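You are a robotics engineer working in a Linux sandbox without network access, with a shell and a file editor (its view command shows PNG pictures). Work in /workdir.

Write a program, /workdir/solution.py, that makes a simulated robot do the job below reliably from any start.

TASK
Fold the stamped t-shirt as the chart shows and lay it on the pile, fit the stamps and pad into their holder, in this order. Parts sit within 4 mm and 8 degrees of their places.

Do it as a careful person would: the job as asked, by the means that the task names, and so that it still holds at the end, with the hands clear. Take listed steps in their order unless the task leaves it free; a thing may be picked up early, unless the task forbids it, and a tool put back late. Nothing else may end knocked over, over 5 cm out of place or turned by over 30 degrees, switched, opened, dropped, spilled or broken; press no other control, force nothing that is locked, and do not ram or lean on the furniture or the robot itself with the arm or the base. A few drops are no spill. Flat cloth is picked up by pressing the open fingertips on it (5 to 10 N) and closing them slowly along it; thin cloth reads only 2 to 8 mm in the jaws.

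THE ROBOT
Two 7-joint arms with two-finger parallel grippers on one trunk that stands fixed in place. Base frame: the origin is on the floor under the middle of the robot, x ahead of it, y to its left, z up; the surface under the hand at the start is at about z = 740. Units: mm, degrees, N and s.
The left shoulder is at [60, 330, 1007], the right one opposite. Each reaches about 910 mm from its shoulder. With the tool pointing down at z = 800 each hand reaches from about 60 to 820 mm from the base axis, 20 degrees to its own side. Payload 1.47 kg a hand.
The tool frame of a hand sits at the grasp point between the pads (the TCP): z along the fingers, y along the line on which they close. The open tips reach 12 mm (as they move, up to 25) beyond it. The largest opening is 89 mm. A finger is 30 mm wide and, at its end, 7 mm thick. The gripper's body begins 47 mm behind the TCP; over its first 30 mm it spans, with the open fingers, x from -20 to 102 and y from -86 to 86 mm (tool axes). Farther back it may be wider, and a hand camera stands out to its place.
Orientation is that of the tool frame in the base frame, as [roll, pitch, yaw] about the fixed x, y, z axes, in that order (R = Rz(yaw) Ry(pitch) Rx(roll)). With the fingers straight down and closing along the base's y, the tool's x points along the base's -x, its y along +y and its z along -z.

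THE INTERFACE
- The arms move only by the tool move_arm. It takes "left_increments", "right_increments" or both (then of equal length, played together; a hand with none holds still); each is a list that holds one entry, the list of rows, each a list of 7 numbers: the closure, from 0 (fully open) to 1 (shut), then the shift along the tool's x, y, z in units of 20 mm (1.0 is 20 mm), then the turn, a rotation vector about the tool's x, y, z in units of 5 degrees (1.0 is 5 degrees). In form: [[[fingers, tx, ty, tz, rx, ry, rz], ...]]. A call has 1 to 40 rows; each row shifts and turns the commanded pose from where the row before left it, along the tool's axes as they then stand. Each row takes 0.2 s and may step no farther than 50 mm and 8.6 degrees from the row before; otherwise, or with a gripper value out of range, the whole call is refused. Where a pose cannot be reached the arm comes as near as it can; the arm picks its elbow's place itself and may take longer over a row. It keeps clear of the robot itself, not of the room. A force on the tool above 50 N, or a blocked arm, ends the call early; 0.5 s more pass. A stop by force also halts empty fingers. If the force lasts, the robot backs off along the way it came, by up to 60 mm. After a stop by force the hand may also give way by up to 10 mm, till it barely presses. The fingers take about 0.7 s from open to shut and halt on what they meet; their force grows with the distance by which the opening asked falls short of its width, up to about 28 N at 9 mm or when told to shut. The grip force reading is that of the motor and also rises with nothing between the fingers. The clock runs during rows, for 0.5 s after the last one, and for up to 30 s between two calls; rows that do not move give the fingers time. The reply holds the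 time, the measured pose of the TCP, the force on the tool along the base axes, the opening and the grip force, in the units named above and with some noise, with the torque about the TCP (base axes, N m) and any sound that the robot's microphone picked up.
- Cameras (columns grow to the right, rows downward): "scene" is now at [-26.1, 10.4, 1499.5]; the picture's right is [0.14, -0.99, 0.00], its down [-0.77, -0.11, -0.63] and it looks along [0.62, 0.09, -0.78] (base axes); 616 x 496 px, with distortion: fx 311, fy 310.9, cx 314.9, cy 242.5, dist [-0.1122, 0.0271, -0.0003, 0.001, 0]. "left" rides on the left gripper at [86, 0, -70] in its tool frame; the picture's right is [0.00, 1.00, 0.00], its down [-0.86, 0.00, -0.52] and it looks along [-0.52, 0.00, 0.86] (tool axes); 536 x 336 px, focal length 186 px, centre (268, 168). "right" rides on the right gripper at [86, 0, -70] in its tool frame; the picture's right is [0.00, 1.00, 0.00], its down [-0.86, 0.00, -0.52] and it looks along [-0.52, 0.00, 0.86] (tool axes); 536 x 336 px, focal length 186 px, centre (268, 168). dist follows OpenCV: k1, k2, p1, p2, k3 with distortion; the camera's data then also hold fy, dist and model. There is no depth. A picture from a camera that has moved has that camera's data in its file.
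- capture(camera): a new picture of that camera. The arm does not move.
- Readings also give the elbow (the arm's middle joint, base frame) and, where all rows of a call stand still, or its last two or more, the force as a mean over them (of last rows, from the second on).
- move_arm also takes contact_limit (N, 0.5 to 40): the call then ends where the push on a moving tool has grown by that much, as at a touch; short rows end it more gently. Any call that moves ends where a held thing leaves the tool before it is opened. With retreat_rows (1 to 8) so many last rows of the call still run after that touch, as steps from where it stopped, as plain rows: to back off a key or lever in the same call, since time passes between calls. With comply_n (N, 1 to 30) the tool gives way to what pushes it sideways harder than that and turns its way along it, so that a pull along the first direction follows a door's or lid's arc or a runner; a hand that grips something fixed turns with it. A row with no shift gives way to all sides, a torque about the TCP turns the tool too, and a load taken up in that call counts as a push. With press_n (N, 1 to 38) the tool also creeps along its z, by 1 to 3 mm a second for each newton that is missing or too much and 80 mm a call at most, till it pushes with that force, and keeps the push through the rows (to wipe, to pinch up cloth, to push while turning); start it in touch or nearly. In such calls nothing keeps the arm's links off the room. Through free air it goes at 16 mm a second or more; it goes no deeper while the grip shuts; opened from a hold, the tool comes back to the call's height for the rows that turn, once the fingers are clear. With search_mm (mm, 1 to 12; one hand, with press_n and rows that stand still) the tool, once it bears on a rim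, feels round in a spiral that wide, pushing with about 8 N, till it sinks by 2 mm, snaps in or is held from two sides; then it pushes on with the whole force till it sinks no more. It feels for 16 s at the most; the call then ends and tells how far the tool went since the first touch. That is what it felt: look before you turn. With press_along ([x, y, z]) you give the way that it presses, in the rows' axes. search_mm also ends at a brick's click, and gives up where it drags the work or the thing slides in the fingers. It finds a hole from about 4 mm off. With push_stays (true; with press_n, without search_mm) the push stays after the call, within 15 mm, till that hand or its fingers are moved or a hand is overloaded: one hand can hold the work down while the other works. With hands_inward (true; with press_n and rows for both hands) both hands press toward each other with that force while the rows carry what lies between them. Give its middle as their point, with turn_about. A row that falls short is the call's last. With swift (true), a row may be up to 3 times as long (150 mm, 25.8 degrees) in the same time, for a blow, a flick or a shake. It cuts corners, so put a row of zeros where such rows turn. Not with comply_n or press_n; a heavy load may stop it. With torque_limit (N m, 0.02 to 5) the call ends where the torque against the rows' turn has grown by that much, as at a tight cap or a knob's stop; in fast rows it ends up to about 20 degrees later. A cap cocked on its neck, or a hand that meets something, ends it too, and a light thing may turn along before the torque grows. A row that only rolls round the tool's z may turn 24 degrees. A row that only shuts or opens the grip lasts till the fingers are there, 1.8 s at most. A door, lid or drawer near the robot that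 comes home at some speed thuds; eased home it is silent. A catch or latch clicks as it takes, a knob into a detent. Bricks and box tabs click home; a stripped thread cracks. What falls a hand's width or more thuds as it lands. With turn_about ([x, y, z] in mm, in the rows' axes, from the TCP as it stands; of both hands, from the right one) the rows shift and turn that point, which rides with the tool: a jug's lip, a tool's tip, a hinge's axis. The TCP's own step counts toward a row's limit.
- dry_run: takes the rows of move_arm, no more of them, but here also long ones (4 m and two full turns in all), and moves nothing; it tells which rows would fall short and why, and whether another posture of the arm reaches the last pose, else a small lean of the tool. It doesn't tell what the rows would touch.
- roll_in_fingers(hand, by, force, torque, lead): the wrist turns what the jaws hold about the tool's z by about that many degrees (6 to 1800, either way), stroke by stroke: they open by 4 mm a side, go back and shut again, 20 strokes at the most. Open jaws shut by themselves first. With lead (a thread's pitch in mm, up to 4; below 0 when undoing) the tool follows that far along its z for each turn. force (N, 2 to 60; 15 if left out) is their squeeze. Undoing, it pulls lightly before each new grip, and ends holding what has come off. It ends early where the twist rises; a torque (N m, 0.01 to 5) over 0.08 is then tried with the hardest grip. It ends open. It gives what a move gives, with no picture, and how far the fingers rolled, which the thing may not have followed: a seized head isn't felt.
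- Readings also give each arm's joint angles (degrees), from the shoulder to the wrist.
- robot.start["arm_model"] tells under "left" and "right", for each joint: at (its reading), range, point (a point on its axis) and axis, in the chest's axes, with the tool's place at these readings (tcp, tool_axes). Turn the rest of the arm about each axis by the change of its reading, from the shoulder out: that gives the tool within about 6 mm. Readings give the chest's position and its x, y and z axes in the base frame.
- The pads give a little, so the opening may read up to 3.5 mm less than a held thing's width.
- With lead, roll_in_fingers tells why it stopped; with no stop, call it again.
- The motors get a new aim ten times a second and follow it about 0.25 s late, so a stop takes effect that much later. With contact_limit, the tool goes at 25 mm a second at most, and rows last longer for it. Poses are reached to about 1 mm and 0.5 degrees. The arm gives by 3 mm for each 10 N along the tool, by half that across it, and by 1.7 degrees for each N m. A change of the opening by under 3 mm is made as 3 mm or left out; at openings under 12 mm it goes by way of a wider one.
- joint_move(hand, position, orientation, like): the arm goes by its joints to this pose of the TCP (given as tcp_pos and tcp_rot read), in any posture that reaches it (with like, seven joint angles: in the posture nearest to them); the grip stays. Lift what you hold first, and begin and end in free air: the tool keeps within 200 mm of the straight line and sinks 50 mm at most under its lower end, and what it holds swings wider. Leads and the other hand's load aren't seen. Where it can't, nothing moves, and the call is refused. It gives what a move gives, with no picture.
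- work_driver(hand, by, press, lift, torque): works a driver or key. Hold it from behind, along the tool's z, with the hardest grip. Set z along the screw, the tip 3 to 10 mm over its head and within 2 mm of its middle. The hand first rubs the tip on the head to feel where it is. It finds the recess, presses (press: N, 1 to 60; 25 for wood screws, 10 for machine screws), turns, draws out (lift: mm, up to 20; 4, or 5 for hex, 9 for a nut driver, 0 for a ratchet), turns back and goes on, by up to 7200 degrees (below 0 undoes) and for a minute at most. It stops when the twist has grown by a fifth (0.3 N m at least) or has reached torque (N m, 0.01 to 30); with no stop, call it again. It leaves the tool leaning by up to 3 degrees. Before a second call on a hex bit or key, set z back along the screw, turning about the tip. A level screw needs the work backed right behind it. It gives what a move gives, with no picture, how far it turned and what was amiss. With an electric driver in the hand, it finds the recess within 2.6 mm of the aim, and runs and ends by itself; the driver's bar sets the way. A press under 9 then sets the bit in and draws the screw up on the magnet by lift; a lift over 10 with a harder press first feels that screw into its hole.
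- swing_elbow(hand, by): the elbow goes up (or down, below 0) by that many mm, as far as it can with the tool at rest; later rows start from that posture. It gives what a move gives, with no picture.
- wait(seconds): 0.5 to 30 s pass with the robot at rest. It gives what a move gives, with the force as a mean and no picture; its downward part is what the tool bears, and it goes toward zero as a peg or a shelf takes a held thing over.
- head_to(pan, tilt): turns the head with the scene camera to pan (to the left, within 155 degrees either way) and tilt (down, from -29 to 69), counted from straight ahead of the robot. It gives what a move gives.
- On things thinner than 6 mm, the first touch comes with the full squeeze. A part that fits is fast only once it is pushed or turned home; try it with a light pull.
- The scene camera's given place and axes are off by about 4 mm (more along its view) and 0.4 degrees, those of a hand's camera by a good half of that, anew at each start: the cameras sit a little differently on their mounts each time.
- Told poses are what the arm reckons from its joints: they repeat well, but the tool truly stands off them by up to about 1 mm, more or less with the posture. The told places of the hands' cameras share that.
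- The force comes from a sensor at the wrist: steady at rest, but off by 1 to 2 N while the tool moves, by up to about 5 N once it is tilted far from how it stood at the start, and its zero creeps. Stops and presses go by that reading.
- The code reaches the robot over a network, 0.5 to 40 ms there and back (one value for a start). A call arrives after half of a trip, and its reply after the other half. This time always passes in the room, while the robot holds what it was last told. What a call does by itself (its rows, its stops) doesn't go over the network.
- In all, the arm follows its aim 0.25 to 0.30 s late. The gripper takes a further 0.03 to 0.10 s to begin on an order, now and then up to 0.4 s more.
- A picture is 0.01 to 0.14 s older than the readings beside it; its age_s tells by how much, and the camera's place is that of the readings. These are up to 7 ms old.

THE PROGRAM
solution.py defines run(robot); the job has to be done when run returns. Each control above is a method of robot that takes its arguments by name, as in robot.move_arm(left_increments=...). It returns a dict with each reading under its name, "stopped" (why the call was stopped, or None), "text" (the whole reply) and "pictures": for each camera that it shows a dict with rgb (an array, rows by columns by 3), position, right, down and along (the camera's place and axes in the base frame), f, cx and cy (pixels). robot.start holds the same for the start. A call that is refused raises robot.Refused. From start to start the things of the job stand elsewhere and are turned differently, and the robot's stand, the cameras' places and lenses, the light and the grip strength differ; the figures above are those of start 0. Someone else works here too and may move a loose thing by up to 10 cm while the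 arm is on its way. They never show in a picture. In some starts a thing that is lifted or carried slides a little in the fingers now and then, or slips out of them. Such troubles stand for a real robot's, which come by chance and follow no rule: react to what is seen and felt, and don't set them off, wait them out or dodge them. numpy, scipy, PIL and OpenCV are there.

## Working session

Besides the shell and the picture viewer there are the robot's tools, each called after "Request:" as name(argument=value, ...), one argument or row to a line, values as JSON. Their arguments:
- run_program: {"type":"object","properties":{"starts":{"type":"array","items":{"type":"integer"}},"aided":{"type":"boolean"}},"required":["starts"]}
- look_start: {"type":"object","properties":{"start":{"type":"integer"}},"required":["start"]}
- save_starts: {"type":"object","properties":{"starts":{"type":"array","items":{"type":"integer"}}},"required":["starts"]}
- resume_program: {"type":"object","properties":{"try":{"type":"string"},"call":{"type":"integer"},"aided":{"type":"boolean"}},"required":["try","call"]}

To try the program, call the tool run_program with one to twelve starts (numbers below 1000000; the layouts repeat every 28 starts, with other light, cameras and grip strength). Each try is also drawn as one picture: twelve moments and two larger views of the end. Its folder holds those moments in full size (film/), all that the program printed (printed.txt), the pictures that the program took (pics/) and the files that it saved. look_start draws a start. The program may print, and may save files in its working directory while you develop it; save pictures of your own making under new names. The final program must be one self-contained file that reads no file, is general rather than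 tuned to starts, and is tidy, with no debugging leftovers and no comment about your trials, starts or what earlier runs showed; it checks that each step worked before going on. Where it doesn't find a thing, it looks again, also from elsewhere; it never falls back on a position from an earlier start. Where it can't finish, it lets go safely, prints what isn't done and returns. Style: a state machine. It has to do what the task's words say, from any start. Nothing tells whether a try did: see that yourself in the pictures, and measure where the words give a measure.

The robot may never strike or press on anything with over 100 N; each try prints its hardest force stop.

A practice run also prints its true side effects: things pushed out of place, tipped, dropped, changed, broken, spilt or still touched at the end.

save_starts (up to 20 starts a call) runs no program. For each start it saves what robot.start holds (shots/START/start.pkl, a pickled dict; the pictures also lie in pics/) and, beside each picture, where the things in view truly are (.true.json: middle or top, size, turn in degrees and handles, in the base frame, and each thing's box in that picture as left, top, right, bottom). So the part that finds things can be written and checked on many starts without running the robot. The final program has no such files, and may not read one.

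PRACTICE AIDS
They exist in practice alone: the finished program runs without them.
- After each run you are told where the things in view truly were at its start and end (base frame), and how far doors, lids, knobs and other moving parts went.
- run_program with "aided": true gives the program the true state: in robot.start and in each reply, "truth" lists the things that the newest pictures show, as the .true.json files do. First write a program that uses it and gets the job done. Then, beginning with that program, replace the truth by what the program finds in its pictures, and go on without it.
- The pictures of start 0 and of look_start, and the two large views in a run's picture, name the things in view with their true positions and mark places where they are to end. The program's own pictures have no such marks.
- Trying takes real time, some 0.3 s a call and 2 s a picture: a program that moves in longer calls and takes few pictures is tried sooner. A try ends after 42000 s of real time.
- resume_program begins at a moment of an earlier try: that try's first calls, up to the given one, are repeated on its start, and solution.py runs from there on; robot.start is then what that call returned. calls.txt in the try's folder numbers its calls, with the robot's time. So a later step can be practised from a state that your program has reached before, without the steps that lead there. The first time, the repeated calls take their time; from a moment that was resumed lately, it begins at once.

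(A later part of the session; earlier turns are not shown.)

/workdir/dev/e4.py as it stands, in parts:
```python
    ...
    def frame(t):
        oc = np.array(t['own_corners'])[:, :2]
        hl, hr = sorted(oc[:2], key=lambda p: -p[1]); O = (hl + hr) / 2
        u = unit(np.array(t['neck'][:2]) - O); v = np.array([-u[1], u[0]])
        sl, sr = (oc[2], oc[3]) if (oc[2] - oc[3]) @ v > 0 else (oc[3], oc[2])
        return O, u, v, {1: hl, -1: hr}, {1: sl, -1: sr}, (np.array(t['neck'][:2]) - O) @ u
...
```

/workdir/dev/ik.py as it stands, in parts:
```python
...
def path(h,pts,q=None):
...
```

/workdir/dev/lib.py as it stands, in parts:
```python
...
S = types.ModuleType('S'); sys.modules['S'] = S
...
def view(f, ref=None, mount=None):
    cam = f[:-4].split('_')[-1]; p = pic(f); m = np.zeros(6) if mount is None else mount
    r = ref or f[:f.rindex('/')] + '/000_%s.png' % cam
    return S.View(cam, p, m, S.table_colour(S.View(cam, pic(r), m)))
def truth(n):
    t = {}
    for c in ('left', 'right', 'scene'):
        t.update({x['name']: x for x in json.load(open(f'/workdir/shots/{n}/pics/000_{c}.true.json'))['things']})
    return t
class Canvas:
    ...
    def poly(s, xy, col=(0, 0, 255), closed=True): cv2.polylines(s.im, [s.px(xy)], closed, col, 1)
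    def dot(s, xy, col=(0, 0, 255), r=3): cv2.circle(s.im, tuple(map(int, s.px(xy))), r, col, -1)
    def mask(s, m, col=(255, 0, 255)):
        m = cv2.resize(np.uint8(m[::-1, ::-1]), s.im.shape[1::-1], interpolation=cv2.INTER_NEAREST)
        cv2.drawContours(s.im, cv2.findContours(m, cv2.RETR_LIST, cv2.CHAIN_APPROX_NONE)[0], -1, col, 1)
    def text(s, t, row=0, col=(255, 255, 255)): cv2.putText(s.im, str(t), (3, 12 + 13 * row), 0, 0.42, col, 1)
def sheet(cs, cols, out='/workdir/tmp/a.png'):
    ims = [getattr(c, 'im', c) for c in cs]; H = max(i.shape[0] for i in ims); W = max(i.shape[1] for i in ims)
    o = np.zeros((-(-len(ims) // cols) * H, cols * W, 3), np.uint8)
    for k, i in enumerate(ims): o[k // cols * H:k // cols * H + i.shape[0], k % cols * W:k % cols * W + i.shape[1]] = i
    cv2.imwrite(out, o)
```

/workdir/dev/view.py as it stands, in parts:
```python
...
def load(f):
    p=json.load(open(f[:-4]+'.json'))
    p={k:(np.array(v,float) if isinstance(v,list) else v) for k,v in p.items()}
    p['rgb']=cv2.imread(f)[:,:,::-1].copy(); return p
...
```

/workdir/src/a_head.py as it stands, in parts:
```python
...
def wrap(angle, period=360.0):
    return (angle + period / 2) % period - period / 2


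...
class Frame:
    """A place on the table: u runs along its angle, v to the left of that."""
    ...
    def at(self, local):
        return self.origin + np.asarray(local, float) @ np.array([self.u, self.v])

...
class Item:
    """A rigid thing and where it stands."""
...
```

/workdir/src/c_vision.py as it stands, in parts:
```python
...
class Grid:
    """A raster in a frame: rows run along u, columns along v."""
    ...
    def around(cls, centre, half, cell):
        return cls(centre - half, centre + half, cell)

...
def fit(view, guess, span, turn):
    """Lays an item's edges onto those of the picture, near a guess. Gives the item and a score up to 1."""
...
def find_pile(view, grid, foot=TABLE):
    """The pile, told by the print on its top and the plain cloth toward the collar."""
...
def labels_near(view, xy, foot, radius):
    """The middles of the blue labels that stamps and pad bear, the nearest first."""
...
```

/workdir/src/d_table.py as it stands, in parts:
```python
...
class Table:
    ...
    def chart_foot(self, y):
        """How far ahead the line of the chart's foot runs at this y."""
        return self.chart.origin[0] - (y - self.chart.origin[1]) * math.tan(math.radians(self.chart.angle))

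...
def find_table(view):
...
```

Request:
run_program(
  starts=[28,31,32,35,36,40,41,45,48,52],
  aided=true,
)

```text
start 28: the program ran to its end; ended at 57 s after 37 calls; force stops 0; side effects: none; picture: runs/011_start28/film.png
truly, at the start (base frame, mm): stamped t-shirt middle [640.0, -99.0, 766.0], its own corners (two of the hem, then the upper outer ends) [[656.0, -109.0, 741.0], [634.0, -46.0, 741.0], [620.0, -6.0, 745.0], [689.0, -185.0, 741.0]], the middle of its top edge [663.0, 13.0, 741.0], 24% lying open; stamp holder middle [731.0, 253.0, 748.0], turned -22.0 degrees; round fabric stamp middle [444.0, 209.0, 754.0], turned 49.0 degrees; square fabric stamp middle [378.0, 183.0, 754.0], turned -101.0 degrees; hexagon fabric stamp middle [569.0, 125.0, 754.0], turned 145.0 degrees; oblong fabric stamp middle [471.0, 77.0, 754.0], turned 151.0 degrees; fabric ink pad middle [424.0, 300.0, 751.0], turned -80.0 degrees
truly, at the end (base frame, mm): stamped t-shirt middle [640.0, -99.0, 766.0], its own corners (two of the hem, then the upper outer ends) [[656.0, -109.0, 741.0], [634.0, -46.0, 741.0], [620.0, -6.0, 745.0], [689.0, -185.0, 741.0]], the middle of its top edge [663.0, 13.0, 741.0], 24% lying open; stamp holder middle [731.0, 253.0, 748.0], turned -22.0 degrees; round fabric stamp middle [444.0, 209.0, 754.0], turned 49.0 degrees; square fabric stamp middle [378.0, 183.0, 754.0], turned -101.0 degrees; hexagon fabric stamp middle [569.0, 125.0, 754.0], turned 145.0 degrees; oblong fabric stamp middle [471.0, 77.0, 754.0], turned 151.0 degrees; fabric ink pad middle [424.0, 300.0, 751.0], turned -80.0 degrees; folded t-shirt middle [529.0, -402.0, 771.0], turned -111.0 degrees; folded t-shirt middle [538.0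, -398.0, 750.0], turned -114.0 degrees
[7.484e+02 6.000e+00 3.000e-01] [ 7.559e+02  0.000e+00 -1.000e-01] [739.8   0. ] [7.396e+02 2.000e-01] 56.9

start 31: the program ran to its end; ended at 62 s after 39 calls; force stops 0; side effects: none; picture: runs/011_start31/film.png
truly, at the start (base frame, mm): stamped t-shirt middle [629.0, -202.0, 766.0], its own corners (two of the hem, then the upper outer ends) [[648.0, -205.0, 741.0], [606.0, -154.0, 741.0], [578.0, -123.0, 745.0], [706.0, -264.0, 741.0]], the middle of its top edge [609.0, -88.0, 741.0], 24% lying open; stamp holder middle [706.0, 223.0, 748.0], turned 90.0 degrees; round fabric stamp middle [587.0, -66.0, 756.0], turned -123.0 degrees; square fabric stamp middle [486.0, 305.0, 754.0], turned -16.0 degrees; hexagon fabric stamp middle [475.0, 178.0, 754.0], turned 142.0 degrees; oblong fabric stamp middle [601.0, 16.0, 754.0], turned -99.0 degrees; fabric ink pad middle [565.0, 190.0, 751.0], turned -17.0 degrees
truly, at the end (base frame, mm): stamped t-shirt middle [629.0, -202.0, 766.0], its own corners (two of the hem, then the upper outer ends) [[648.0, -205.0, 741.0], [606.0, -154.0, 741.0], [578.0, -123.0, 745.0], [706.0, -264.0, 741.0]], the middle of its top edge [609.0, -88.0, 741.0], 24% lying open; stamp holder middle [707.0, 223.0, 748.0], turned 90.0 degrees; round fabric stamp middle [587.0, -66.0, 756.0], turned -123.0 degrees; square fabric stamp middle [486.0, 305.0, 754.0], turned -16.0 degrees; hexagon fabric stamp middle [475.0, 178.0, 754.0], turned 142.0 degrees; oblong fabric stamp middle [601.0, 16.0, 754.0], turned -99.0 degrees; fabric ink pad middle [565.0, 190.0, 751.0], turned -17.0 degrees; folded t-shirt middle [578.0, -653.0, 771.0], turned -75.0 degrees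; folded t-shirt middle [587.0, -641.0, 750.0], turned -77.0 degrees
[7.483e+02 0.000e+00 6.000e-01] [757.3   0.    1.3] [740.6   0.9] [7.406e+02 7.000e-01] 62.1

start 32: the program ran to its end; ended at 47 s after 32 calls; force stops 0; side effects: none; picture: runs/011_start32/film.png
truly, at the start (base frame, mm): stamped t-shirt middle [604.0, -591.0, 766.0], its own corners (two of the hem, then the upper outer ends) [[622.0, -595.0, 741.0], [580.0, -543.0, 741.0], [554.0, -510.0, 745.0], [679.0, -654.0, 741.0]], the middle of its top edge [587.0, -477.0, 741.0], 24% lying open; stamp holder middle [679.0, -209.0, 748.0], turned 82.0 degrees; round fabric stamp middle [467.0, -332.0, 754.0], turned 141.0 degrees; square fabric stamp middle [404.0, -35.0, 754.0], turned -91.0 degrees; hexagon fabric stamp middle [348.0, -200.0, 754.0], turned 99.0 degrees; oblong fabric stamp middle [341.0, -316.0, 754.0], turned -172.0 degrees; fabric ink pad middle [486.0, -72.0, 751.0], turned 169.0 degrees
truly, at the end (base frame, mm): stamped t-shirt middle [604.0, -591.0, 766.0], its own corners (two of the hem, then the upper outer ends) [[622.0, -595.0, 741.0], [580.0, -543.0, 741.0], [554.0, -510.0, 745.0], [679.0, -654.0, 741.0]], the middle of its top edge [587.0, -477.0, 741.0], 24% lying open; stamp holder middle [679.0, -209.0, 748.0], turned 82.0 degrees; round fabric stamp middle [467.0, -332.0, 754.0], turned 141.0 degrees; square fabric stamp middle [404.0, -35.0, 754.0], turned -91.0 degrees; hexagon fabric stamp middle [348.0, -200.0, 754.0], turned 99.0 degrees; oblong fabric stamp middle [341.0, -316.0, 754.0], turned -172.0 degrees; fabric ink pad middle [486.0, -72.0, 751.0], turned 169.0 degrees
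[7.483e+02 0.000e+00 6.000e-01] [757.4   0.    3.8] [740.4   1.1] [740.4   1.5] 47.4

start 35: the program ran to its end; ended at 51 s after 32 calls; force stops 0; side effects: none; picture: runs/011_start35/film.png
truly, at the start (base frame, mm): stamped t-shirt middle [654.0, -648.0, 766.0], its own corners (two of the hem, then the upper outer ends) [[672.0, -650.0, 741.0], [624.0, -604.0, 741.0], [593.0, -575.0, 745.0], [737.0, -701.0, 741.0]], the middle of its top edge [622.0, -538.0, 741.0], 24% lying open; stamp holder middle [720.0, -264.0, 748.0], turned -63.0 degrees; round fabric stamp middle [409.0, -103.0, 754.0], turned -83.0 degrees; square fabric stamp middle [636.0, -87.0, 754.0], turned 157.0 degrees; hexagon fabric stamp middle [442.0, -432.0, 754.0], turned 74.0 degrees; oblong fabric stamp middle [478.0, -217.0, 754.0], turned 99.0 degrees; fabric ink pad middle [597.0, -465.0, 751.0], turned 0.0 degrees
truly, at the end (base frame, mm): stamped t-shirt middle [654.0, -648.0, 766.0], its own corners (two of the hem, then the upper outer ends) [[672.0, -650.0, 741.0], [624.0, -604.0, 741.0], [593.0, -575.0, 745.0], [737.0, -701.0, 741.0]], the middle of its top edge [622.0, -538.0, 741.0], 24% lying open; stamp holder middle [720.0, -264.0, 748.0], turned -63.0 degrees; round fabric stamp middle [409.0, -103.0, 754.0], turned -83.0 degrees; square fabric stamp middle [636.0, -87.0, 754.0], turned 157.0 degrees; hexagon fabric stamp middle [442.0, -432.0, 754.0], turned 74.0 degrees; oblong fabric stamp middle [478.0, -217.0, 754.0], turned 99.0 degrees; fabric ink pad middle [597.0, -465.0, 751.0], turned 0.0 degrees
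[7.47e+02 0.00e+00 2.00e-01] [ 7.561e+02  0.000e+00 -2.000e-01] [740.5   0.8] [740.5   0. ] 50.9

start 36: the program ran to its end; ended at 55 s after 37 calls; force stops 0; side effects: none; picture: runs/011_start36/film.png
truly, at the start (base frame, mm): stamped t-shirt middle [400.0, -165.0, 766.0], its own corners (two of the hem, then the upper outer ends) [[414.0, -178.0, 741.0], [405.0, -112.0, 741.0], [399.0, -71.0, 745.0], [433.0, -259.0, 741.0]], the middle of its top edge [445.0, -59.0, 741.0], 24% lying open; stamp holder middle [535.0, 186.0, 748.0], turned -7.0 degrees; round fabric stamp middle [249.0, 329.0, 754.0], turned 128.0 degrees; square fabric stamp middle [343.0, 180.0, 754.0], turned -28.0 degrees; hexagon fabric stamp middle [523.0, 335.0, 754.0], turned 158.0 degrees; oblong fabric stamp middle [351.0, 30.0, 754.0], turned -44.0 degrees; fabric ink pad middle [342.0, 323.0, 751.0], turned 12.0 degrees; folding chart middle [743.0, -141.0, 873.0], turned -91.0 degrees
truly, at the end (base frame, mm): stamped t-shirt middle [400.0, -165.0, 766.0], its own corners (two of the hem, then the upper outer ends) [[414.0, -178.0, 741.0], [405.0, -112.0, 741.0], [399.0, -71.0, 745.0], [433.0, -259.0, 741.0]], the middle of its top edge [445.0, -59.0, 741.0], 24% lying open; stamp holder middle [536.0, 186.0, 748.0], turned -7.0 degrees; round fabric stamp middle [249.0, 329.0, 754.0], turned 128.0 degrees; square fabric stamp middle [343.0, 180.0, 754.0], turned -28.0 degrees; hexagon fabric stamp middle [523.0, 335.0, 754.0], turned 158.0 degrees; oblong fabric stamp middle [351.0, 30.0, 754.0], turned -44.0 degrees; fabric ink pad middle [342.0, 323.0, 751.0], turned 12.0 degrees; folded t-shirt middle [533.0, -526.0, 771.0], turned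 -117.0 degrees; folded t-shirt middle [542.0, -522.0, 750.0], turned -119.0 degrees
[7.481e+02 0.000e+00 4.000e-01] [7.572e+02 0.000e+00 2.000e-01] [740.2   0.8] [7.403e+02 2.000e-01] 55.0

start 40: the program ran to its end; ended at 51 s after 37 calls; force stops 0; side effects: none; picture: runs/011_start40/film.png
truly, at the start (base frame, mm): stamped t-shirt middle [552.0, -147.0, 766.0], its own corners (two of the hem, then the upper outer ends) [[570.0, -152.0, 741.0], [531.0, -98.0, 741.0], [507.0, -64.0, 745.0], [623.0, -215.0, 741.0]], the middle of its top edge [542.0, -33.0, 741.0], 24% lying open; stamp holder middle [623.0, 177.0, 748.0], turned -177.0 degrees; round fabric stamp middle [325.0, 65.0, 754.0], turned 159.0 degrees; square fabric stamp middle [528.0, 338.0, 754.0], turned -179.0 degrees; hexagon fabric stamp middle [442.0, 43.0, 754.0], turned -2.0 degrees; oblong fabric stamp middle [351.0, 296.0, 754.0], turned -89.0 degrees; fabric ink pad middle [415.0, 206.0, 751.0], turned 0.0 degrees
truly, at the end (base frame, mm): stamped t-shirt middle [552.0, -147.0, 766.0], its own corners (two of the hem, then the upper outer ends) [[570.0, -152.0, 741.0], [531.0, -98.0, 741.0], [507.0, -64.0, 745.0], [623.0, -215.0, 741.0]], the middle of its top edge [542.0, -33.0, 741.0], 24% lying open; stamp holder middle [624.0, 177.0, 748.0], turned -177.0 degrees; round fabric stamp middle [325.0, 65.0, 754.0], turned 159.0 degrees; square fabric stamp middle [528.0, 338.0, 754.0], turned -179.0 degrees; hexagon fabric stamp middle [442.0, 43.0, 754.0], turned -2.0 degrees; oblong fabric stamp middle [351.0, 296.0, 754.0], turned -89.0 degrees; fabric ink pad middle [415.0, 206.0, 751.0], turned 0.0 degrees; folded t-shirt middle [448.0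, -542.0, 771.0], turned -76.0 degrees; folded t-shirt middle [458.0, -530.0, 750.0], turned -79.0 degrees
[7.483e+02 0.000e+00 2.000e-01] [7.574e+02 0.000e+00 7.000e-01] [740.4   0.9] [7.404e+02 3.000e-01] 51.3

start 41: the program ran to its end; ended at 69 s after 39 calls; force stops 0; side effects: none; picture: runs/011_start41/film.png
truly, at the start (base frame, mm): stamped t-shirt middle [647.0, -322.0, 766.0], its own corners (two of the hem, then the upper outer ends) [[666.0, -325.0, 741.0], [621.0, -276.0, 741.0], [592.0, -245.0, 745.0], [728.0, -380.0, 741.0]], the middle of its top edge [623.0, -210.0, 741.0], 24% lying open; stamp holder middle [567.0, -50.0, 748.0], turned 100.0 degrees; round fabric stamp middle [542.0, 275.0, 754.0], turned -84.0 degrees; square fabric stamp middle [483.0, 154.0, 754.0], turned -39.0 degrees; hexagon fabric stamp middle [430.0, -55.0, 754.0], turned -57.0 degrees; oblong fabric stamp middle [412.0, 99.0, 754.0], turned -63.0 degrees; fabric ink pad middle [683.0, 267.0, 751.0], turned -51.0 degrees; folding chart middle [927.0, -319.0, 873.0], turned -92.0 degrees; folded t-shirt middle [610.0, -657.0, 771.0], turned -75.0 degrees; folded t-shirt middle [620.0, -644.0, 750.0], turned -78.0 degrees
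truly, at the end (base frame, mm): stamped t-shirt middle [647.0, -322.0, 766.0], its own corners (two of the hem, then the upper outer ends) [[666.0, -325.0, 741.0], [621.0, -276.0, 741.0], [592.0, -245.0, 745.0], [728.0, -380.0, 741.0]], the middle of its top edge [623.0, -210.0, 741.0], 24% lying open; stamp holder middle [567.0, -50.0, 748.0], turned 100.0 degrees; round fabric stamp middle [542.0, 275.0, 754.0], turned -84.0 degrees; square fabric stamp middle [483.0, 154.0, 754.0], turned -39.0 degrees; hexagon fabric stamp middle [430.0, -55.0, 754.0], turned -57.0 degrees; oblong fabric stamp middle [412.0, 99.0, 754.0], turned -63.0 degrees; fabric ink pad middle [683.0, 267.0, 751.0], turned -51.0 degrees; folded t-shirt middle [610.0, -657.0, 771.0], turned -75.0 degrees; folded t-shirt middle [620.0, -644.0, 750.0], turned -78.0 degrees
[7.48e+02 0.00e+00 5.00e-01] [757.   0.   1.] [740.3   1. ] [7.404e+02 6.000e-01] 69.0

start 45: the program ran to its end; ended at 65 s after 38 calls; force stops 0; side effects: none; picture: runs/011_start45/film.png
truly, at the start (base frame, mm): stamped t-shirt middle [549.0, -266.0, 766.0], its own corners (two of the hem, then the upper outer ends) [[567.0, -273.0, 741.0], [533.0, -215.0, 741.0], [512.0, -179.0, 745.0], [615.0, -340.0, 741.0]], the middle of its top edge [550.0, -151.0, 741.0], 24% lying open; stamp holder middle [714.0, 112.0, 748.0], turned 96.0 degrees; round fabric stamp middle [484.0, 47.0, 754.0], turned -83.0 degrees; square fabric stamp middle [557.0, 299.0, 754.0], turned -14.0 degrees; hexagon fabric stamp middle [397.0, 142.0, 754.0], turned 128.0 degrees; oblong fabric stamp middle [517.0, 173.0, 754.0], turned 151.0 degrees; fabric ink pad middle [554.0, -39.0, 751.0], turned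 -94.0 degrees
truly, at the end (base frame, mm): stamped t-shirt middle [549.0, -266.0, 766.0], its own corners (two of the hem, then the upper outer ends) [[567.0, -273.0, 741.0], [533.0, -215.0, 741.0], [512.0, -179.0, 745.0], [615.0, -340.0, 741.0]], the middle of its top edge [550.0, -151.0, 741.0], 24% lying open; stamp holder middle [714.0, 111.0, 748.0], turned 96.0 degrees; round fabric stamp middle [484.0, 47.0, 754.0], turned -83.0 degrees; square fabric stamp middle [557.0, 299.0, 754.0], turned -14.0 degrees; hexagon fabric stamp middle [397.0, 142.0, 754.0], turned 128.0 degrees; oblong fabric stamp middle [517.0, 173.0, 754.0], turned 151.0 degrees; fabric ink pad middle [554.0, -39.0, 751.0], turned -94.0 degrees
[7.486e+02 0.000e+00 7.000e-01] [7.574e+02 0.000e+00 4.000e-01] [740.3   3.1] [740.4   1.5] 64.9

start 48: the program ran to its end; ended at 54 s after 37 calls; force stops 0; side effects: none; picture: runs/011_start48/film.png
truly, at the start (base frame, mm): stamped t-shirt middle [512.0, -183.0, 766.0], its own corners (two of the hem, then the upper outer ends) [[531.0, -187.0, 741.0], [489.0, -135.0, 741.0], [462.0, -103.0, 745.0], [588.0, -245.0, 741.0]], the middle of its top edge [495.0, -69.0, 741.0], 24% lying open; stamp holder middle [549.0, 150.0, 748.0], turned 174.0 degrees; round fabric stamp middle [354.0, 64.0, 754.0], turned 166.0 degrees; square fabric stamp middle [332.0, 286.0, 754.0], turned -122.0 degrees; hexagon fabric stamp middle [426.0, 35.0, 754.0], turned -4.0 degrees; oblong fabric stamp middle [402.0, 228.0, 754.0], turned 87.0 degrees; fabric ink pad middle [489.0, 338.0, 751.0], turned -164.0 degrees; folding chart middle [716.0, -263.0, 873.0], turned -88.0 degrees; folded t-shirt middle [380.0, -403.0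, 771.0], turned -64.0 degrees; folded t-shirt middle [387.0, -398.0, 750.0], turned -66.0 degrees
truly, at the end (base frame, mm): stamped t-shirt middle [512.0, -183.0, 766.0], its own corners (two of the hem, then the upper outer ends) [[531.0, -187.0, 741.0], [489.0, -135.0, 741.0], [462.0, -103.0, 745.0], [588.0, -245.0, 741.0]], the middle of its top edge [495.0, -69.0, 741.0], 24% lying open; stamp holder middle [549.0, 149.0, 748.0], turned 174.0 degrees; round fabric stamp middle [354.0, 64.0, 754.0], turned 166.0 degrees; square fabric stamp middle [332.0, 286.0, 754.0], turned -122.0 degrees; hexagon fabric stamp middle [426.0, 35.0, 754.0], turned -4.0 degrees; oblong fabric stamp middle [402.0, 228.0, 754.0], turned 87.0 degrees; fabric ink pad middle [489.0, 338.0, 751.0], turned -164.0 degrees; folded t-shirt middle [380.0, -403.0, 771.0], turned -64.0 degrees; folded t-shirt middle [387.0, -398.0, 750.0], turned -66.0 degrees
[7.486e+02 0.000e+00 1.000e-01] [7.576e+02 0.000e+00 2.000e-01] [7.406e+02 5.000e-01] [740.8   1.3] 53.5

start 52: the program ran to its end; ended at 58 s after 34 calls; force stops 0; side effects: none; picture: runs/011_start52/film.png
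truly, at the start (base frame, mm): stamped t-shirt middle [529.0, -539.0, 766.0], its own corners (two of the hem, then the upper outer ends) [[544.0, -550.0, 741.0], [526.0, -486.0, 741.0], [514.0, -446.0, 745.0], [574.0, -627.0, 741.0]], the middle of its top edge [558.0, -428.0, 741.0], 24% lying open; stamp holder middle [687.0, -180.0, 748.0], turned 31.0 degrees; round fabric stamp middle [423.0, -331.0, 754.0], turned 178.0 degrees; square fabric stamp middle [501.0, -177.0, 754.0], turned -6.0 degrees; hexagon fabric stamp middle [329.0, -207.0, 754.0], turned 92.0 degrees; oblong fabric stamp middle [372.0, -85.0, 754.0], turned -104.0 degrees; fabric ink pad middle [383.0, 30.0, 751.0], turned -98.0 degrees; folded t-shirt middle [488.0, -845.0, 771.0], turned -60.0 degrees
truly, at the end (base frame, mm): stamped t-shirt middle [529.0, -539.0, 766.0], its own corners (two of the hem, then the upper outer ends) [[544.0, -550.0, 741.0], [526.0, -486.0, 741.0], [514.0, -446.0, 745.0], [574.0, -627.0, 741.0]], the middle of its top edge [558.0, -428.0, 741.0], 24% lying open; stamp holder middle [687.0, -180.0, 748.0], turned 31.0 degrees; round fabric stamp middle [423.0, -331.0, 754.0], turned 178.0 degrees; square fabric stamp middle [501.0, -177.0, 754.0], turned -6.0 degrees; hexagon fabric stamp middle [329.0, -207.0, 754.0], turned 92.0 degrees; oblong fabric stamp middle [372.0, -85.0, 754.0], turned -104.0 degrees; fabric ink pad middle [383.0, 30.0, 751.0], turned -98.0 degrees; folded t-shirt middle [488.0, -845.0, 771.0], turned -60.0 degrees; folded t-shirt middle [494.0, -840.0, 750.0], turned -63.0 degrees
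[7.482e+02 0.000e+00 6.000e-01] [7.572e+02 0.000e+00 7.000e-01] [740.3   0.9] [740.5   1.2] 57.9
```

```bash
cd /workdir; ls runs/011_start28/pics | grep png | tr '\n' ' '; cat > tmp/t3.py <<'EOF'
import sys; sys.path.insert(0,'dev')
from lib import *
cs=[]
for n in (28,31,32,35,36,40,41,45,48,52):
  fs=sorted(glob.glob(f'runs/011_start{n}/pics/*_scene.png'))
  for f in fs[1:3]:
    v=view(f); T=S.find_table(v); c=Canvas(v,S.ROOM,740,0.7); p=S.find_pile(v,S.ROOM); c.text(n)
    if T:
        c.poly(T.outline); c.poly(T.chart.at([[0,-T.chart_width/2],[0,T.chart_width/2]]),(255,0,0)); c.mask(T.spare)
    if p: c.poly(p.outline,(255,0,255))
    print(n, T and (int(T.front),int(T.left),int(T.right),'gap',int(T.chart_foot(min(T.left-265,-60))-T.front),int(T.chart.angle),int(T.chart_width)), p and (p.frame.origin.round(),round(p.frame.angle)))
    cs.append(c)
sheet(cs,4)
EOF
python3 tmp/t3.py
```

```text
000_left.png 000_right.png 000_scene.png 003_scene.png 005_scene.png 006_scene.png 008_right.png 011_right.png 015_left.png 017_left.png 020_left.png 022_left.png 024_left.png 027_left.png 029_left.png 038_scene.png 28 (351, 598, -780, 'gap', 496, -2, 456) (array([ 529., -396.]), -21)
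28 (348, 480, -783, 'gap', 498, -2, 452) (array([ 527., -396.]), -21)
31 (388, 444, -936, 'gap', 493, -8, 456) (array([ 563., -650.]), 16)
31 (388, 362, -924, 'gap', 491, -9, 457) (array([ 562., -641.]), 16)
32 (312, 164, -1224, 'gap', 393, 6, 345) None
32 (316, 156, -1047, 'gap', 390, 7, 354) None
35 (360, 60, -1294, 'gap', 398, 5, 446) (array([ 555., -901.]), -28)
35 (360, 56, -560, 'gap', 393, -135, 76) None
36 (207, 548, -832, 'gap', 456, -1, 460) (array([ 537., -521.]), -26)
36 (204, 504, -840, 'gap', 459, 0, 448) (array([ 537., -528.]), -26)
40 (252, 508, -872, 'gap', 399, 14, 402) (array([ 450., -530.]), 15)
40 (255, 392, -880, 'gap', 402, 10, 304) (array([ 452., -535.]), 15)
41 (352, 412, -988, 'gap', 501, -1, 460) (array([ 614., -653.]), 16)
41 (352, 408, -992, 'gap', 505, -1, 464) (array([ 615., -655.]), 16)
45 (348, 396, -988, 'gap', 458, -4, 456) (array([ 691., -684.]), 9)
45 (348, 396, -988, 'gap', 458, -4, 460) (array([ 690., -681.]), 9)
48 (192, 544, -340, 'gap', 424, -3, 192) (array([ 370., -393.]), 28)
48 (192, 520, -336, 'gap', 424, -3, 188) (array([ 370., -394.]), 28)
52 (292, 148, -1251, 'gap', 458, -5, 465) None
52 (292, 156, -1019, 'gap', 456, -5, 453) Nonesrc:372: RuntimeWarning: overflow encountered in multiply
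```

View /workdir/tmp/a.png

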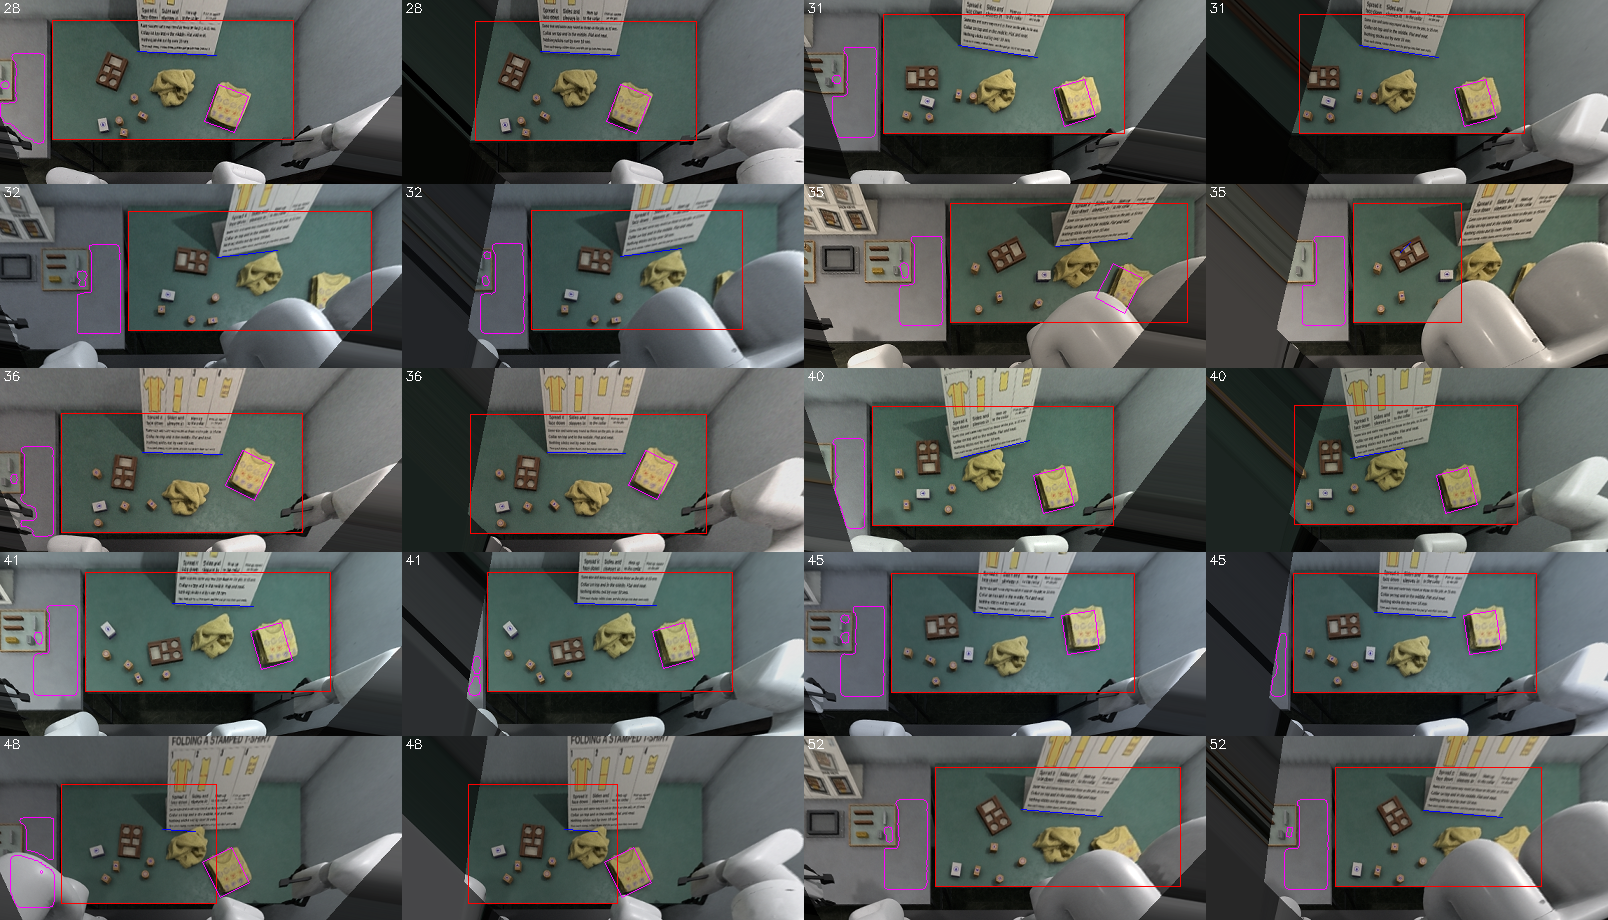

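```bash
cd /workdir; python3 - <<'EOF'
import json,glob,pickle,numpy as np
for n in range(28):
    s=pickle.load(open(f'shots/{n}/start.pkl','rb')); p=s['pictures']
    print(n,np.round(p['scene']['position']),s['head pan, tilt'],round(p['scene']['f']),round(p['left']['f']),round(p['right']['f']),p['scene']['rgb'].shape[:2],p['left']['rgb'].shape[:2],np.round(s['left_tcp_pos']),np.round(s['right_tcp_pos']),round(s['left_tcp_rot'][2]),round(s['right_tcp_rot'][2]))
for n in (28,35,48):
  for f in sorted(glob.glob(f'runs/011_start{n}/pics/*_scene.json'))[:3]:
    if 'true' not in f: print(n,json.load(open(f))['position'])
EOF
head -8 runs/011_start35/calls.txt | cut -c1-300
```

```text
0 [ -26.   10. 1500.] [7.8, 51.2] 311 186 186 (496, 616) (336, 536) [ 462.  267. 1022.] [ 387.  -58. 1099.] -180 180
1 [ -22.   -4. 1504.] [-2.8, 48.0] 354 186 186 (496, 616) (336, 536) [ 437.  152. 1069.] [ 553. -286.  996.] 180 -180
2 [ -26.    3. 1499.] [2.4, 51.3] 318 186 186 (496, 616) (336, 536) [ 430.  171. 1026.] [ 434. -162. 1015.] -180 -180
3 [ -19.    3. 1510.] [1.9, 43.8] 272 186 186 (496, 616) (336, 536) [488. 219. 998.] [ 376. -107. 1072.] -180 180
4 [ -33.  -32. 1499.] [-24.8, 51.6] 288 186 186 (496, 616) (336, 536) [ 390.  -39. 1062.] [ 421. -474. 1093.] -180 -180
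5 [ -28.   11. 1497.] [8.4, 53.4] 347 186 186 (496, 616) (336, 536) [ 402.  231. 1041.] [ 455.  -86. 1051.] -180 -180
6 [ -27.   -3. 1497.] [-2.4, 53.0] 306 186 186 (496, 616) (336, 536) [ 358.  158. 1102.] [ 420. -194. 1044.] -180 -180
7 [ -30.  -29. 1501.] [-22.0, 50.3] 279 186 186 (496, 616) (336, 536) [ 390.  -40. 1060.] [ 440. -495.  997.] 180 -180
8 [-3.400e+01  1.000e+00  1.489e+03] [0.6, 59.5] 335 186 186 (496, 616) (336, 536) [ 408.  219. 1064.] [ 371. -126. 1087.] -180 -180
9 [ -27.    7. 1498.] [5.3, 52.5] 326 186 186 (496, 616) (336, 536) [ 383.  261. 1079.] [ 377. -104. 1067.] -180 180
10 [ -28.   -2. 1496.] [-1.7, 54.3] 281 186 186 (496, 616) (336, 536) [ 371.  123. 1088.] [ 413. -207. 1039.] 180 -180
11 [ -26.    3. 1499.] [2.1, 51.6] 275 186 186 (496, 616) (336, 536) [ 393.  244. 1096.] [ 447. -120. 1048.] -180 -180
12 [-3.000e+01  1.000e+00  1.494e+03] [0.6, 55.4] 329 186 186 (496, 616) (336, 536) [ 410.  216. 1024.] [ 385.  -74. 1097.] -180 180
13 [ -26.  -10. 1499.] [-7.2, 51.8] 363 186 186 (496, 616) (336, 536) [ 386.   73. 1053.] [ 533. -382.  996.] -180 -180
14 [ -30.  -19. 1497.] [-14.9, 53.2] 271 186 186 (496, 616) (336, 536) [ 449.  112. 1018.] [ 458. -297. 1014.] 180 180
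15 [ -32.    3. 1491.] [2.1, 57.7] 368 186 186 (496, 616) (336, 536) [ 429.  172. 1071.] [ 373. -119. 1088.] -180 180
16 [ -29.    4. 1495.] [3.2, 54.4] 312 186 186 (496, 616) (336, 536) [ 474.  269. 1021.] [ 444. -132. 1012.] -180 180
17 [ -29.   -9. 1496.] [-6.9, 54.2] 296 186 186 (496, 616) (336, 536) [ 409.  216. 1085.] [ 366. -139. 1080.] -180 -180
18 [ -24.    9. 1503.] [6.7, 48.7] 328 186 186 (496, 616) (336, 536) [ 391.  247. 1088.] [ 493. -105. 1051.] -180 180
19 [ -26.  -10. 1500.] [-7.5, 50.8] 296 186 186 (496, 616) (336, 536) [ 469.  229. 1034.] [ 437. -154. 1052.] 180 180
20 [ -30.    6. 1494.] [5.2, 55.7] 361 186 186 (496, 616) (336, 536) [ 371.  277. 1082.] [ 484. -126. 1055.] -180 180
21 [ -32.   16. 1494.] [13.1, 55.8] 351 186 186 (496, 616) (336, 536) [ 456.  285. 1027.] [ 376. -109. 1098.] 180 -180
22 [ -24.    6. 1502.] [4.3, 49.1] 350 186 186 (496, 616) (336, 536) [ 365.  143. 1099.] [ 533. -242.  999.] -180 -180
23 [ -29.   13. 1497.] [9.8, 53.4] 300 186 186 (496, 616) (336, 536) [ 396.  239. 1093.] [ 361. -151. 1102.] -180 180
24 [ -36.  -34. 1496.] [-27.5, 53.8] 339 186 186 (496, 616) (336, 536) [ 390.  -39. 1075.] [ 394. -520. 1105.] -180 180
25 [ -28.  -11. 1497.] [-8.6, 53.3] 361 186 186 (496, 616) (336, 536) [ 452.  100. 1047.] [ 415. -336. 1015.] -180 -180
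26 [-2.800e+01  1.000e+00  1.496e+03] [0.6, 54.2] 320 186 186 (496, 616) (336, 536) [ 439.  303. 1009.] [ 382.  -85. 1092.] -180 -180
27 [ -26.  -20. 1502.] [-14.5, 49.8] 268 186 186 (496, 616) (336, 536) [ 385.   70. 1082.] [ 445. -340. 1050.] 180 -180
28 [-26.2, 13.8, 1500.1]
28 [-31.3, -11.4, 1493.2]
28 [-50.6, -49.9, 1493.2]
35 [-32.3, -35.8, 1502.1]
35 [-31.1, -11.4, 1493.5]
35 [-50.5, -50.1, 1493.5]
48 [-30.0, 7.4, 1494.1]
48 [-31.2, -11.5, 1493.4]
48 [-50.4, -49.9, 1493.4]
1 3.3 s move_arm
2 4.5 s head_to
3 4.6 s capture
4 6.0 s head_to
5 6.0 s capture
6 6.0 s capture
7 9.0 s move_arm
8 9.0 s capture
```

```bash
cd /workdir; cat > tmp/t4.py <<'EOF'
import sys; sys.path.insert(0,'dev')
from lib import *
np.set_printoptions(suppress=True,precision=1,linewidth=200)
cs=[]; NM={'ink pad':'fabric ink pad','square stamp':'square fabric stamp','oblong stamp':'oblong fabric stamp','hexagon stamp':'hexagon fabric stamp','round stamp':'round fabric stamp'}
for n in (28,31,32,35,36,40,41,45,48,52):
    T=json.load(open(f'runs/011_start{n}/truth.json'))
    fs=[f for f in sorted(glob.glob(f'runs/011_start{n}/pics/*.png')) if 'scene' not in f and '/000_' not in f]
    H=T['stamp holder']; c=np.array(H['centre'][:2]); out=[]
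    for f in fs[-7:-5]:
        v=view(f); g=S.Grid.around(c,150,1.5); h,sc=S.fit(v,S.Item(S.HOLDER,S.Frame(c+[5,-6],H['yaw']+3)),18,9)
        out.append((h.frame.origin-c,round(S.wrap(h.frame.angle-H['yaw']),1),round(sc,2)))
        k=Canvas(v,S.Grid.around(c,120,1.2),757); k.poly(h.outline)
        for p in S.PARTS: k.poly(h.frame.at(p.outline+p.well),(0,255,255))
    cs.append(k)
    print(n,'holder',*[f'{a} {b} {s}' for a,b,s in out])
    for f,nm in zip(fs[-5:],[k for k in T if 'fabric' in k]):
        v=view(f); c=np.array(T[nm]['centre'][:2]); t0=time.time(); L=S.labels_near(v,c,740,50)
        k=Canvas(v,S.Grid.around(c,50,0.5),766); cs.append(k)
        if not L: print('   no label',nm); continue
        R=[S.fit(v,S.Item(sh,S.Frame(L[0]),740),6,sh.period/2) for sh in S.PARTS]; it,sc=max(R,key=lambda r:r[1]); k.poly(it.outline); k.dot(L[0])
        print('  ',nm[:6],'OK ' if NM[it.shape.name]==nm else 'BAD',L[0]-c,it.frame.origin-c,round(S.wrap(it.frame.angle-T[nm]['yaw'],it.shape.period),1),[round(float(r[1]),2) for r in R],'%.2f'%(time.time()-t0))
sheet(cs[:48],8)
EOF
python3 tmp/t4.py
```

```text
28 holder [-0.4 -0.9] 0.3 0.55 [-1.9 -2.4] 0.3 0.56
   round  OK  [-2. -3.] [-1.3 -2.7] -4.3 [0.25, 0.49, 0.41, 0.63, 0.67] 0.40
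   no label square fabric stamp
   hexago OK  [-1. -2.] [-1.  -3.4] 0.8 [0.24, 0.48, 0.41, 0.66, 0.6] 0.39
   oblong OK  [-3. -4.] [-1.5 -2.4] 0.1 [0.31, 0.45, 0.67, 0.47, 0.46] 0.37
   fabric OK  [-2.  2.] [-1.2 -2.9] 0.4 [0.6, 0.35, 0.37, 0.32, 0.32] 0.40
31 holder [-2.3 -2. ] 0.3 0.59 [0.3 2.6] 0.4 0.58
   round  OK  [-1.  1.] [-1.   0.2] 11.6 [0.35, 0.58, 0.53, 0.69, 0.76] 0.49
   square OK  [1. 1.] [1.3 1.8] -0.5 [0.28, 0.74, 0.48, 0.55, 0.57] 0.40
   hexago OK  [1. 2.] [1.2 0.7] -0.6 [0.3, 0.52, 0.45, 0.74, 0.7] 0.40
   oblong OK  [1. 0.] [1.5 0.2] -0.3 [0.37, 0.48, 0.73, 0.46, 0.47] 0.50
   fabric OK  [1. 3.] [1.2 2. ] 0.0 [0.7, 0.41, 0.43, 0.38, 0.37] 0.42
32 holder [ 1.7 -2.5] 0.3 0.56 [-1.3  0.9] 0.5 0.51
   round  OK  [1. 0.] [ 1.4 -1.1] 26.1 [0.27, 0.5, 0.46, 0.66, 0.67] 0.39
   square OK  [2. 0.] [ 2. -1.] -0.1 [0.28, 0.66, 0.5, 0.55, 0.53] 0.40
   hexago OK  [2. 0.] [ 2.  -0.6] -0.4 [0.31, 0.49, 0.45, 0.68, 0.59] 0.40
   oblong OK  [ 1. -1.] [ 2.2 -1.4] -0.4 [0.35, 0.47, 0.7, 0.49, 0.51] 0.39
   fabric OK  [ 3. -1.] [ 2.3 -0.9] 0.1 [0.62, 0.4, 0.35, 0.37, 0.34] 0.50
35 holder [-1.   1.4] 0.3 0.56 [-0.1 -3. ] 0.3 0.54
   round  OK  [-3.  1.] [-2.7  0. ] -7.6 [0.23, 0.5, 0.42, 0.61, 0.67] 0.41
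   square OK  [-2.  1.] [-1.7  0.5] -0.0 [0.28, 0.68, 0.46, 0.53, 0.56] 0.40
   hexago OK  [-1.  2.] [-0.7  1.8] -0.6 [0.26, 0.53, 0.46, 0.71, 0.69] 0.42
   oblong OK  [-2.  1.] [-1.6  1. ] 0.3 [0.32, 0.46, 0.68, 0.44, 0.46] 0.43
   fabric OK  [-2.  0.] [-1.2  0.7] 0.2 [0.59, 0.38, 0.49, 0.34, 0.37] 0.38
36 holder [-0.7  0.5] -0.1 0.62 [ 0.1 -1. ] -0.1 0.62
   round  OK  [ 1. -1.] [ 1.6 -0.9] -16.9 [0.28, 0.53, 0.45, 0.68, 0.73] 0.51
   square OK  [ 0. -2.] [ 0.6 -1.1] 0.3 [0.34, 0.75, 0.5, 0.56, 0.57] 0.37
   hexago OK  [ 1. -1.] [ 1.3 -0.5] -0.4 [0.28, 0.52, 0.46, 0.74, 0.67] 0.38
   oblong OK  [ 1. -1.] [ 1.  -1.2] -0.1 [0.34, 0.54, 0.76, 0.49, 0.52] 0.38
   fabric OK  [2. 1.] [ 1.7 -0.6] 0.4 [0.71, 0.4, 0.44, 0.37, 0.35] 0.38
40 holder [-2.5  1.8] -0.1 0.58 [-0.2 -2.8] -0.1 0.58
   round  OK  [-1. -3.] [-0.8 -2.9] 18.9 [0.22, 0.52, 0.43, 0.65, 0.74] 0.39
   square OK  [ 1. -3.] [ 1.2 -2.8] -0.6 [0.23, 0.72, 0.47, 0.52, 0.54] 0.38
   hexago OK  [-1. -3.] [-0.5 -2.7] 0.2 [0.24, 0.53, 0.45, 0.73, 0.7] 0.39
   oblong OK  [ 1. -2.] [ 0.9 -1.9] -0.3 [0.28, 0.47, 0.72, 0.45, 0.47] 0.38
   fabric OK  [ 1. -1.] [ 0.4 -2. ] -0.3 [0.61, 0.4, 0.49, 0.38, 0.37] 0.38
41 holder [ 1.4 -2.3] -0.4 0.6 [-3.   1.7] -0.3 0.58
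   round  OK  [-2. -2.] [-1.4 -1.2] -28.4 [0.19, 0.49, 0.37, 0.64, 0.68] 0.38
   no label square fabric stamp
   hexago OK  [2. 0.] [ 1.6 -0.4] -0.7 [0.28, 0.52, 0.45, 0.72, 0.65] 0.39
   oblong BAD [69. 53.] [68.6 54.9] 25.0 [0.32, 0.73, 0.52, 0.58, 0.55] 0.38
   fabric OK  [-2.  4.] [-1.  -1.7] -0.3 [0.67, 0.43, 0.49, 0.39, 0.38] 0.39
45 holder [ 0.4 -1.3] -0.1 0.55 [-0.1  1.5] 0.0 0.5
   round  OK  [0. 2.] [0.3 2.6] 3.6 [0.23, 0.49, 0.42, 0.67, 0.7] 0.40
   square OK  [-1.  0.] [-0.4  0.3] -0.1 [0.24, 0.72, 0.47, 0.51, 0.53] 0.38
   hexago OK  [0. 1.] [0.  1.1] -0.3 [0.27, 0.48, 0.44, 0.72, 0.62] 0.38
   oblong OK  [-1.  1.] [-0.4  1.4] 0.5 [0.25, 0.5, 0.73, 0.49, 0.51] 0.37
   fabric OK  [-2.  1.] [-2.9  1.1] -0.4 [0.73, 0.39, 0.48, 0.36, 0.36] 0.41
48 holder [2.7 0. ] -0.1 0.61 [-0.8 -1. ] 0.0 0.59
   round  OK  [-1. -1.] [-1.1 -1. ] -20.8 [0.27, 0.53, 0.43, 0.68, 0.72] 0.38
   square OK  [-1. -2.] [-0.7 -1.7] -0.4 [0.29, 0.74, 0.53, 0.56, 0.58] 0.40
   hexago OK  [-1. -1.] [-1.5 -1. ] -0.5 [0.28, 0.51, 0.45, 0.72, 0.66] 0.39
   oblong OK  [-1.  0.] [-0.9 -1.6] -0.3 [0.37, 0.49, 0.72, 0.48, 0.5] 0.38
   fabric OK  [ 0. -1.] [-0.4 -2.3] 0.2 [0.69, 0.42, 0.35, 0.38, 0.36] 0.40
52 holder [-1.6 -2.1] -0.3 0.61 [-0.2  4.6] -0.3 0.6
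   round  OK  [-2. -2.] [-1.5 -2.4] 10.9 [0.26, 0.53, 0.46, 0.7, 0.73] 0.39
   square OK  [ 0. -3.] [ 0.1 -3.3] 0.4 [0.26, 0.74, 0.52, 0.56, 0.56] 0.39
   hexago OK  [-1. -2.] [-0.4 -3. ] 0.0 [0.34, 0.54, 0.48, 0.72, 0.64] 0.39
   oblong OK  [ 1. -2.] [ 1.1 -2.6] 0.2 [0.37, 0.51, 0.72, 0.49, 0.52] 0.39
   fabric OK  [ 1. -1.] [ 0.2 -1.7] -0.6 [0.72, 0.44, 0.36, 0.4, 0.38] 0.38
```

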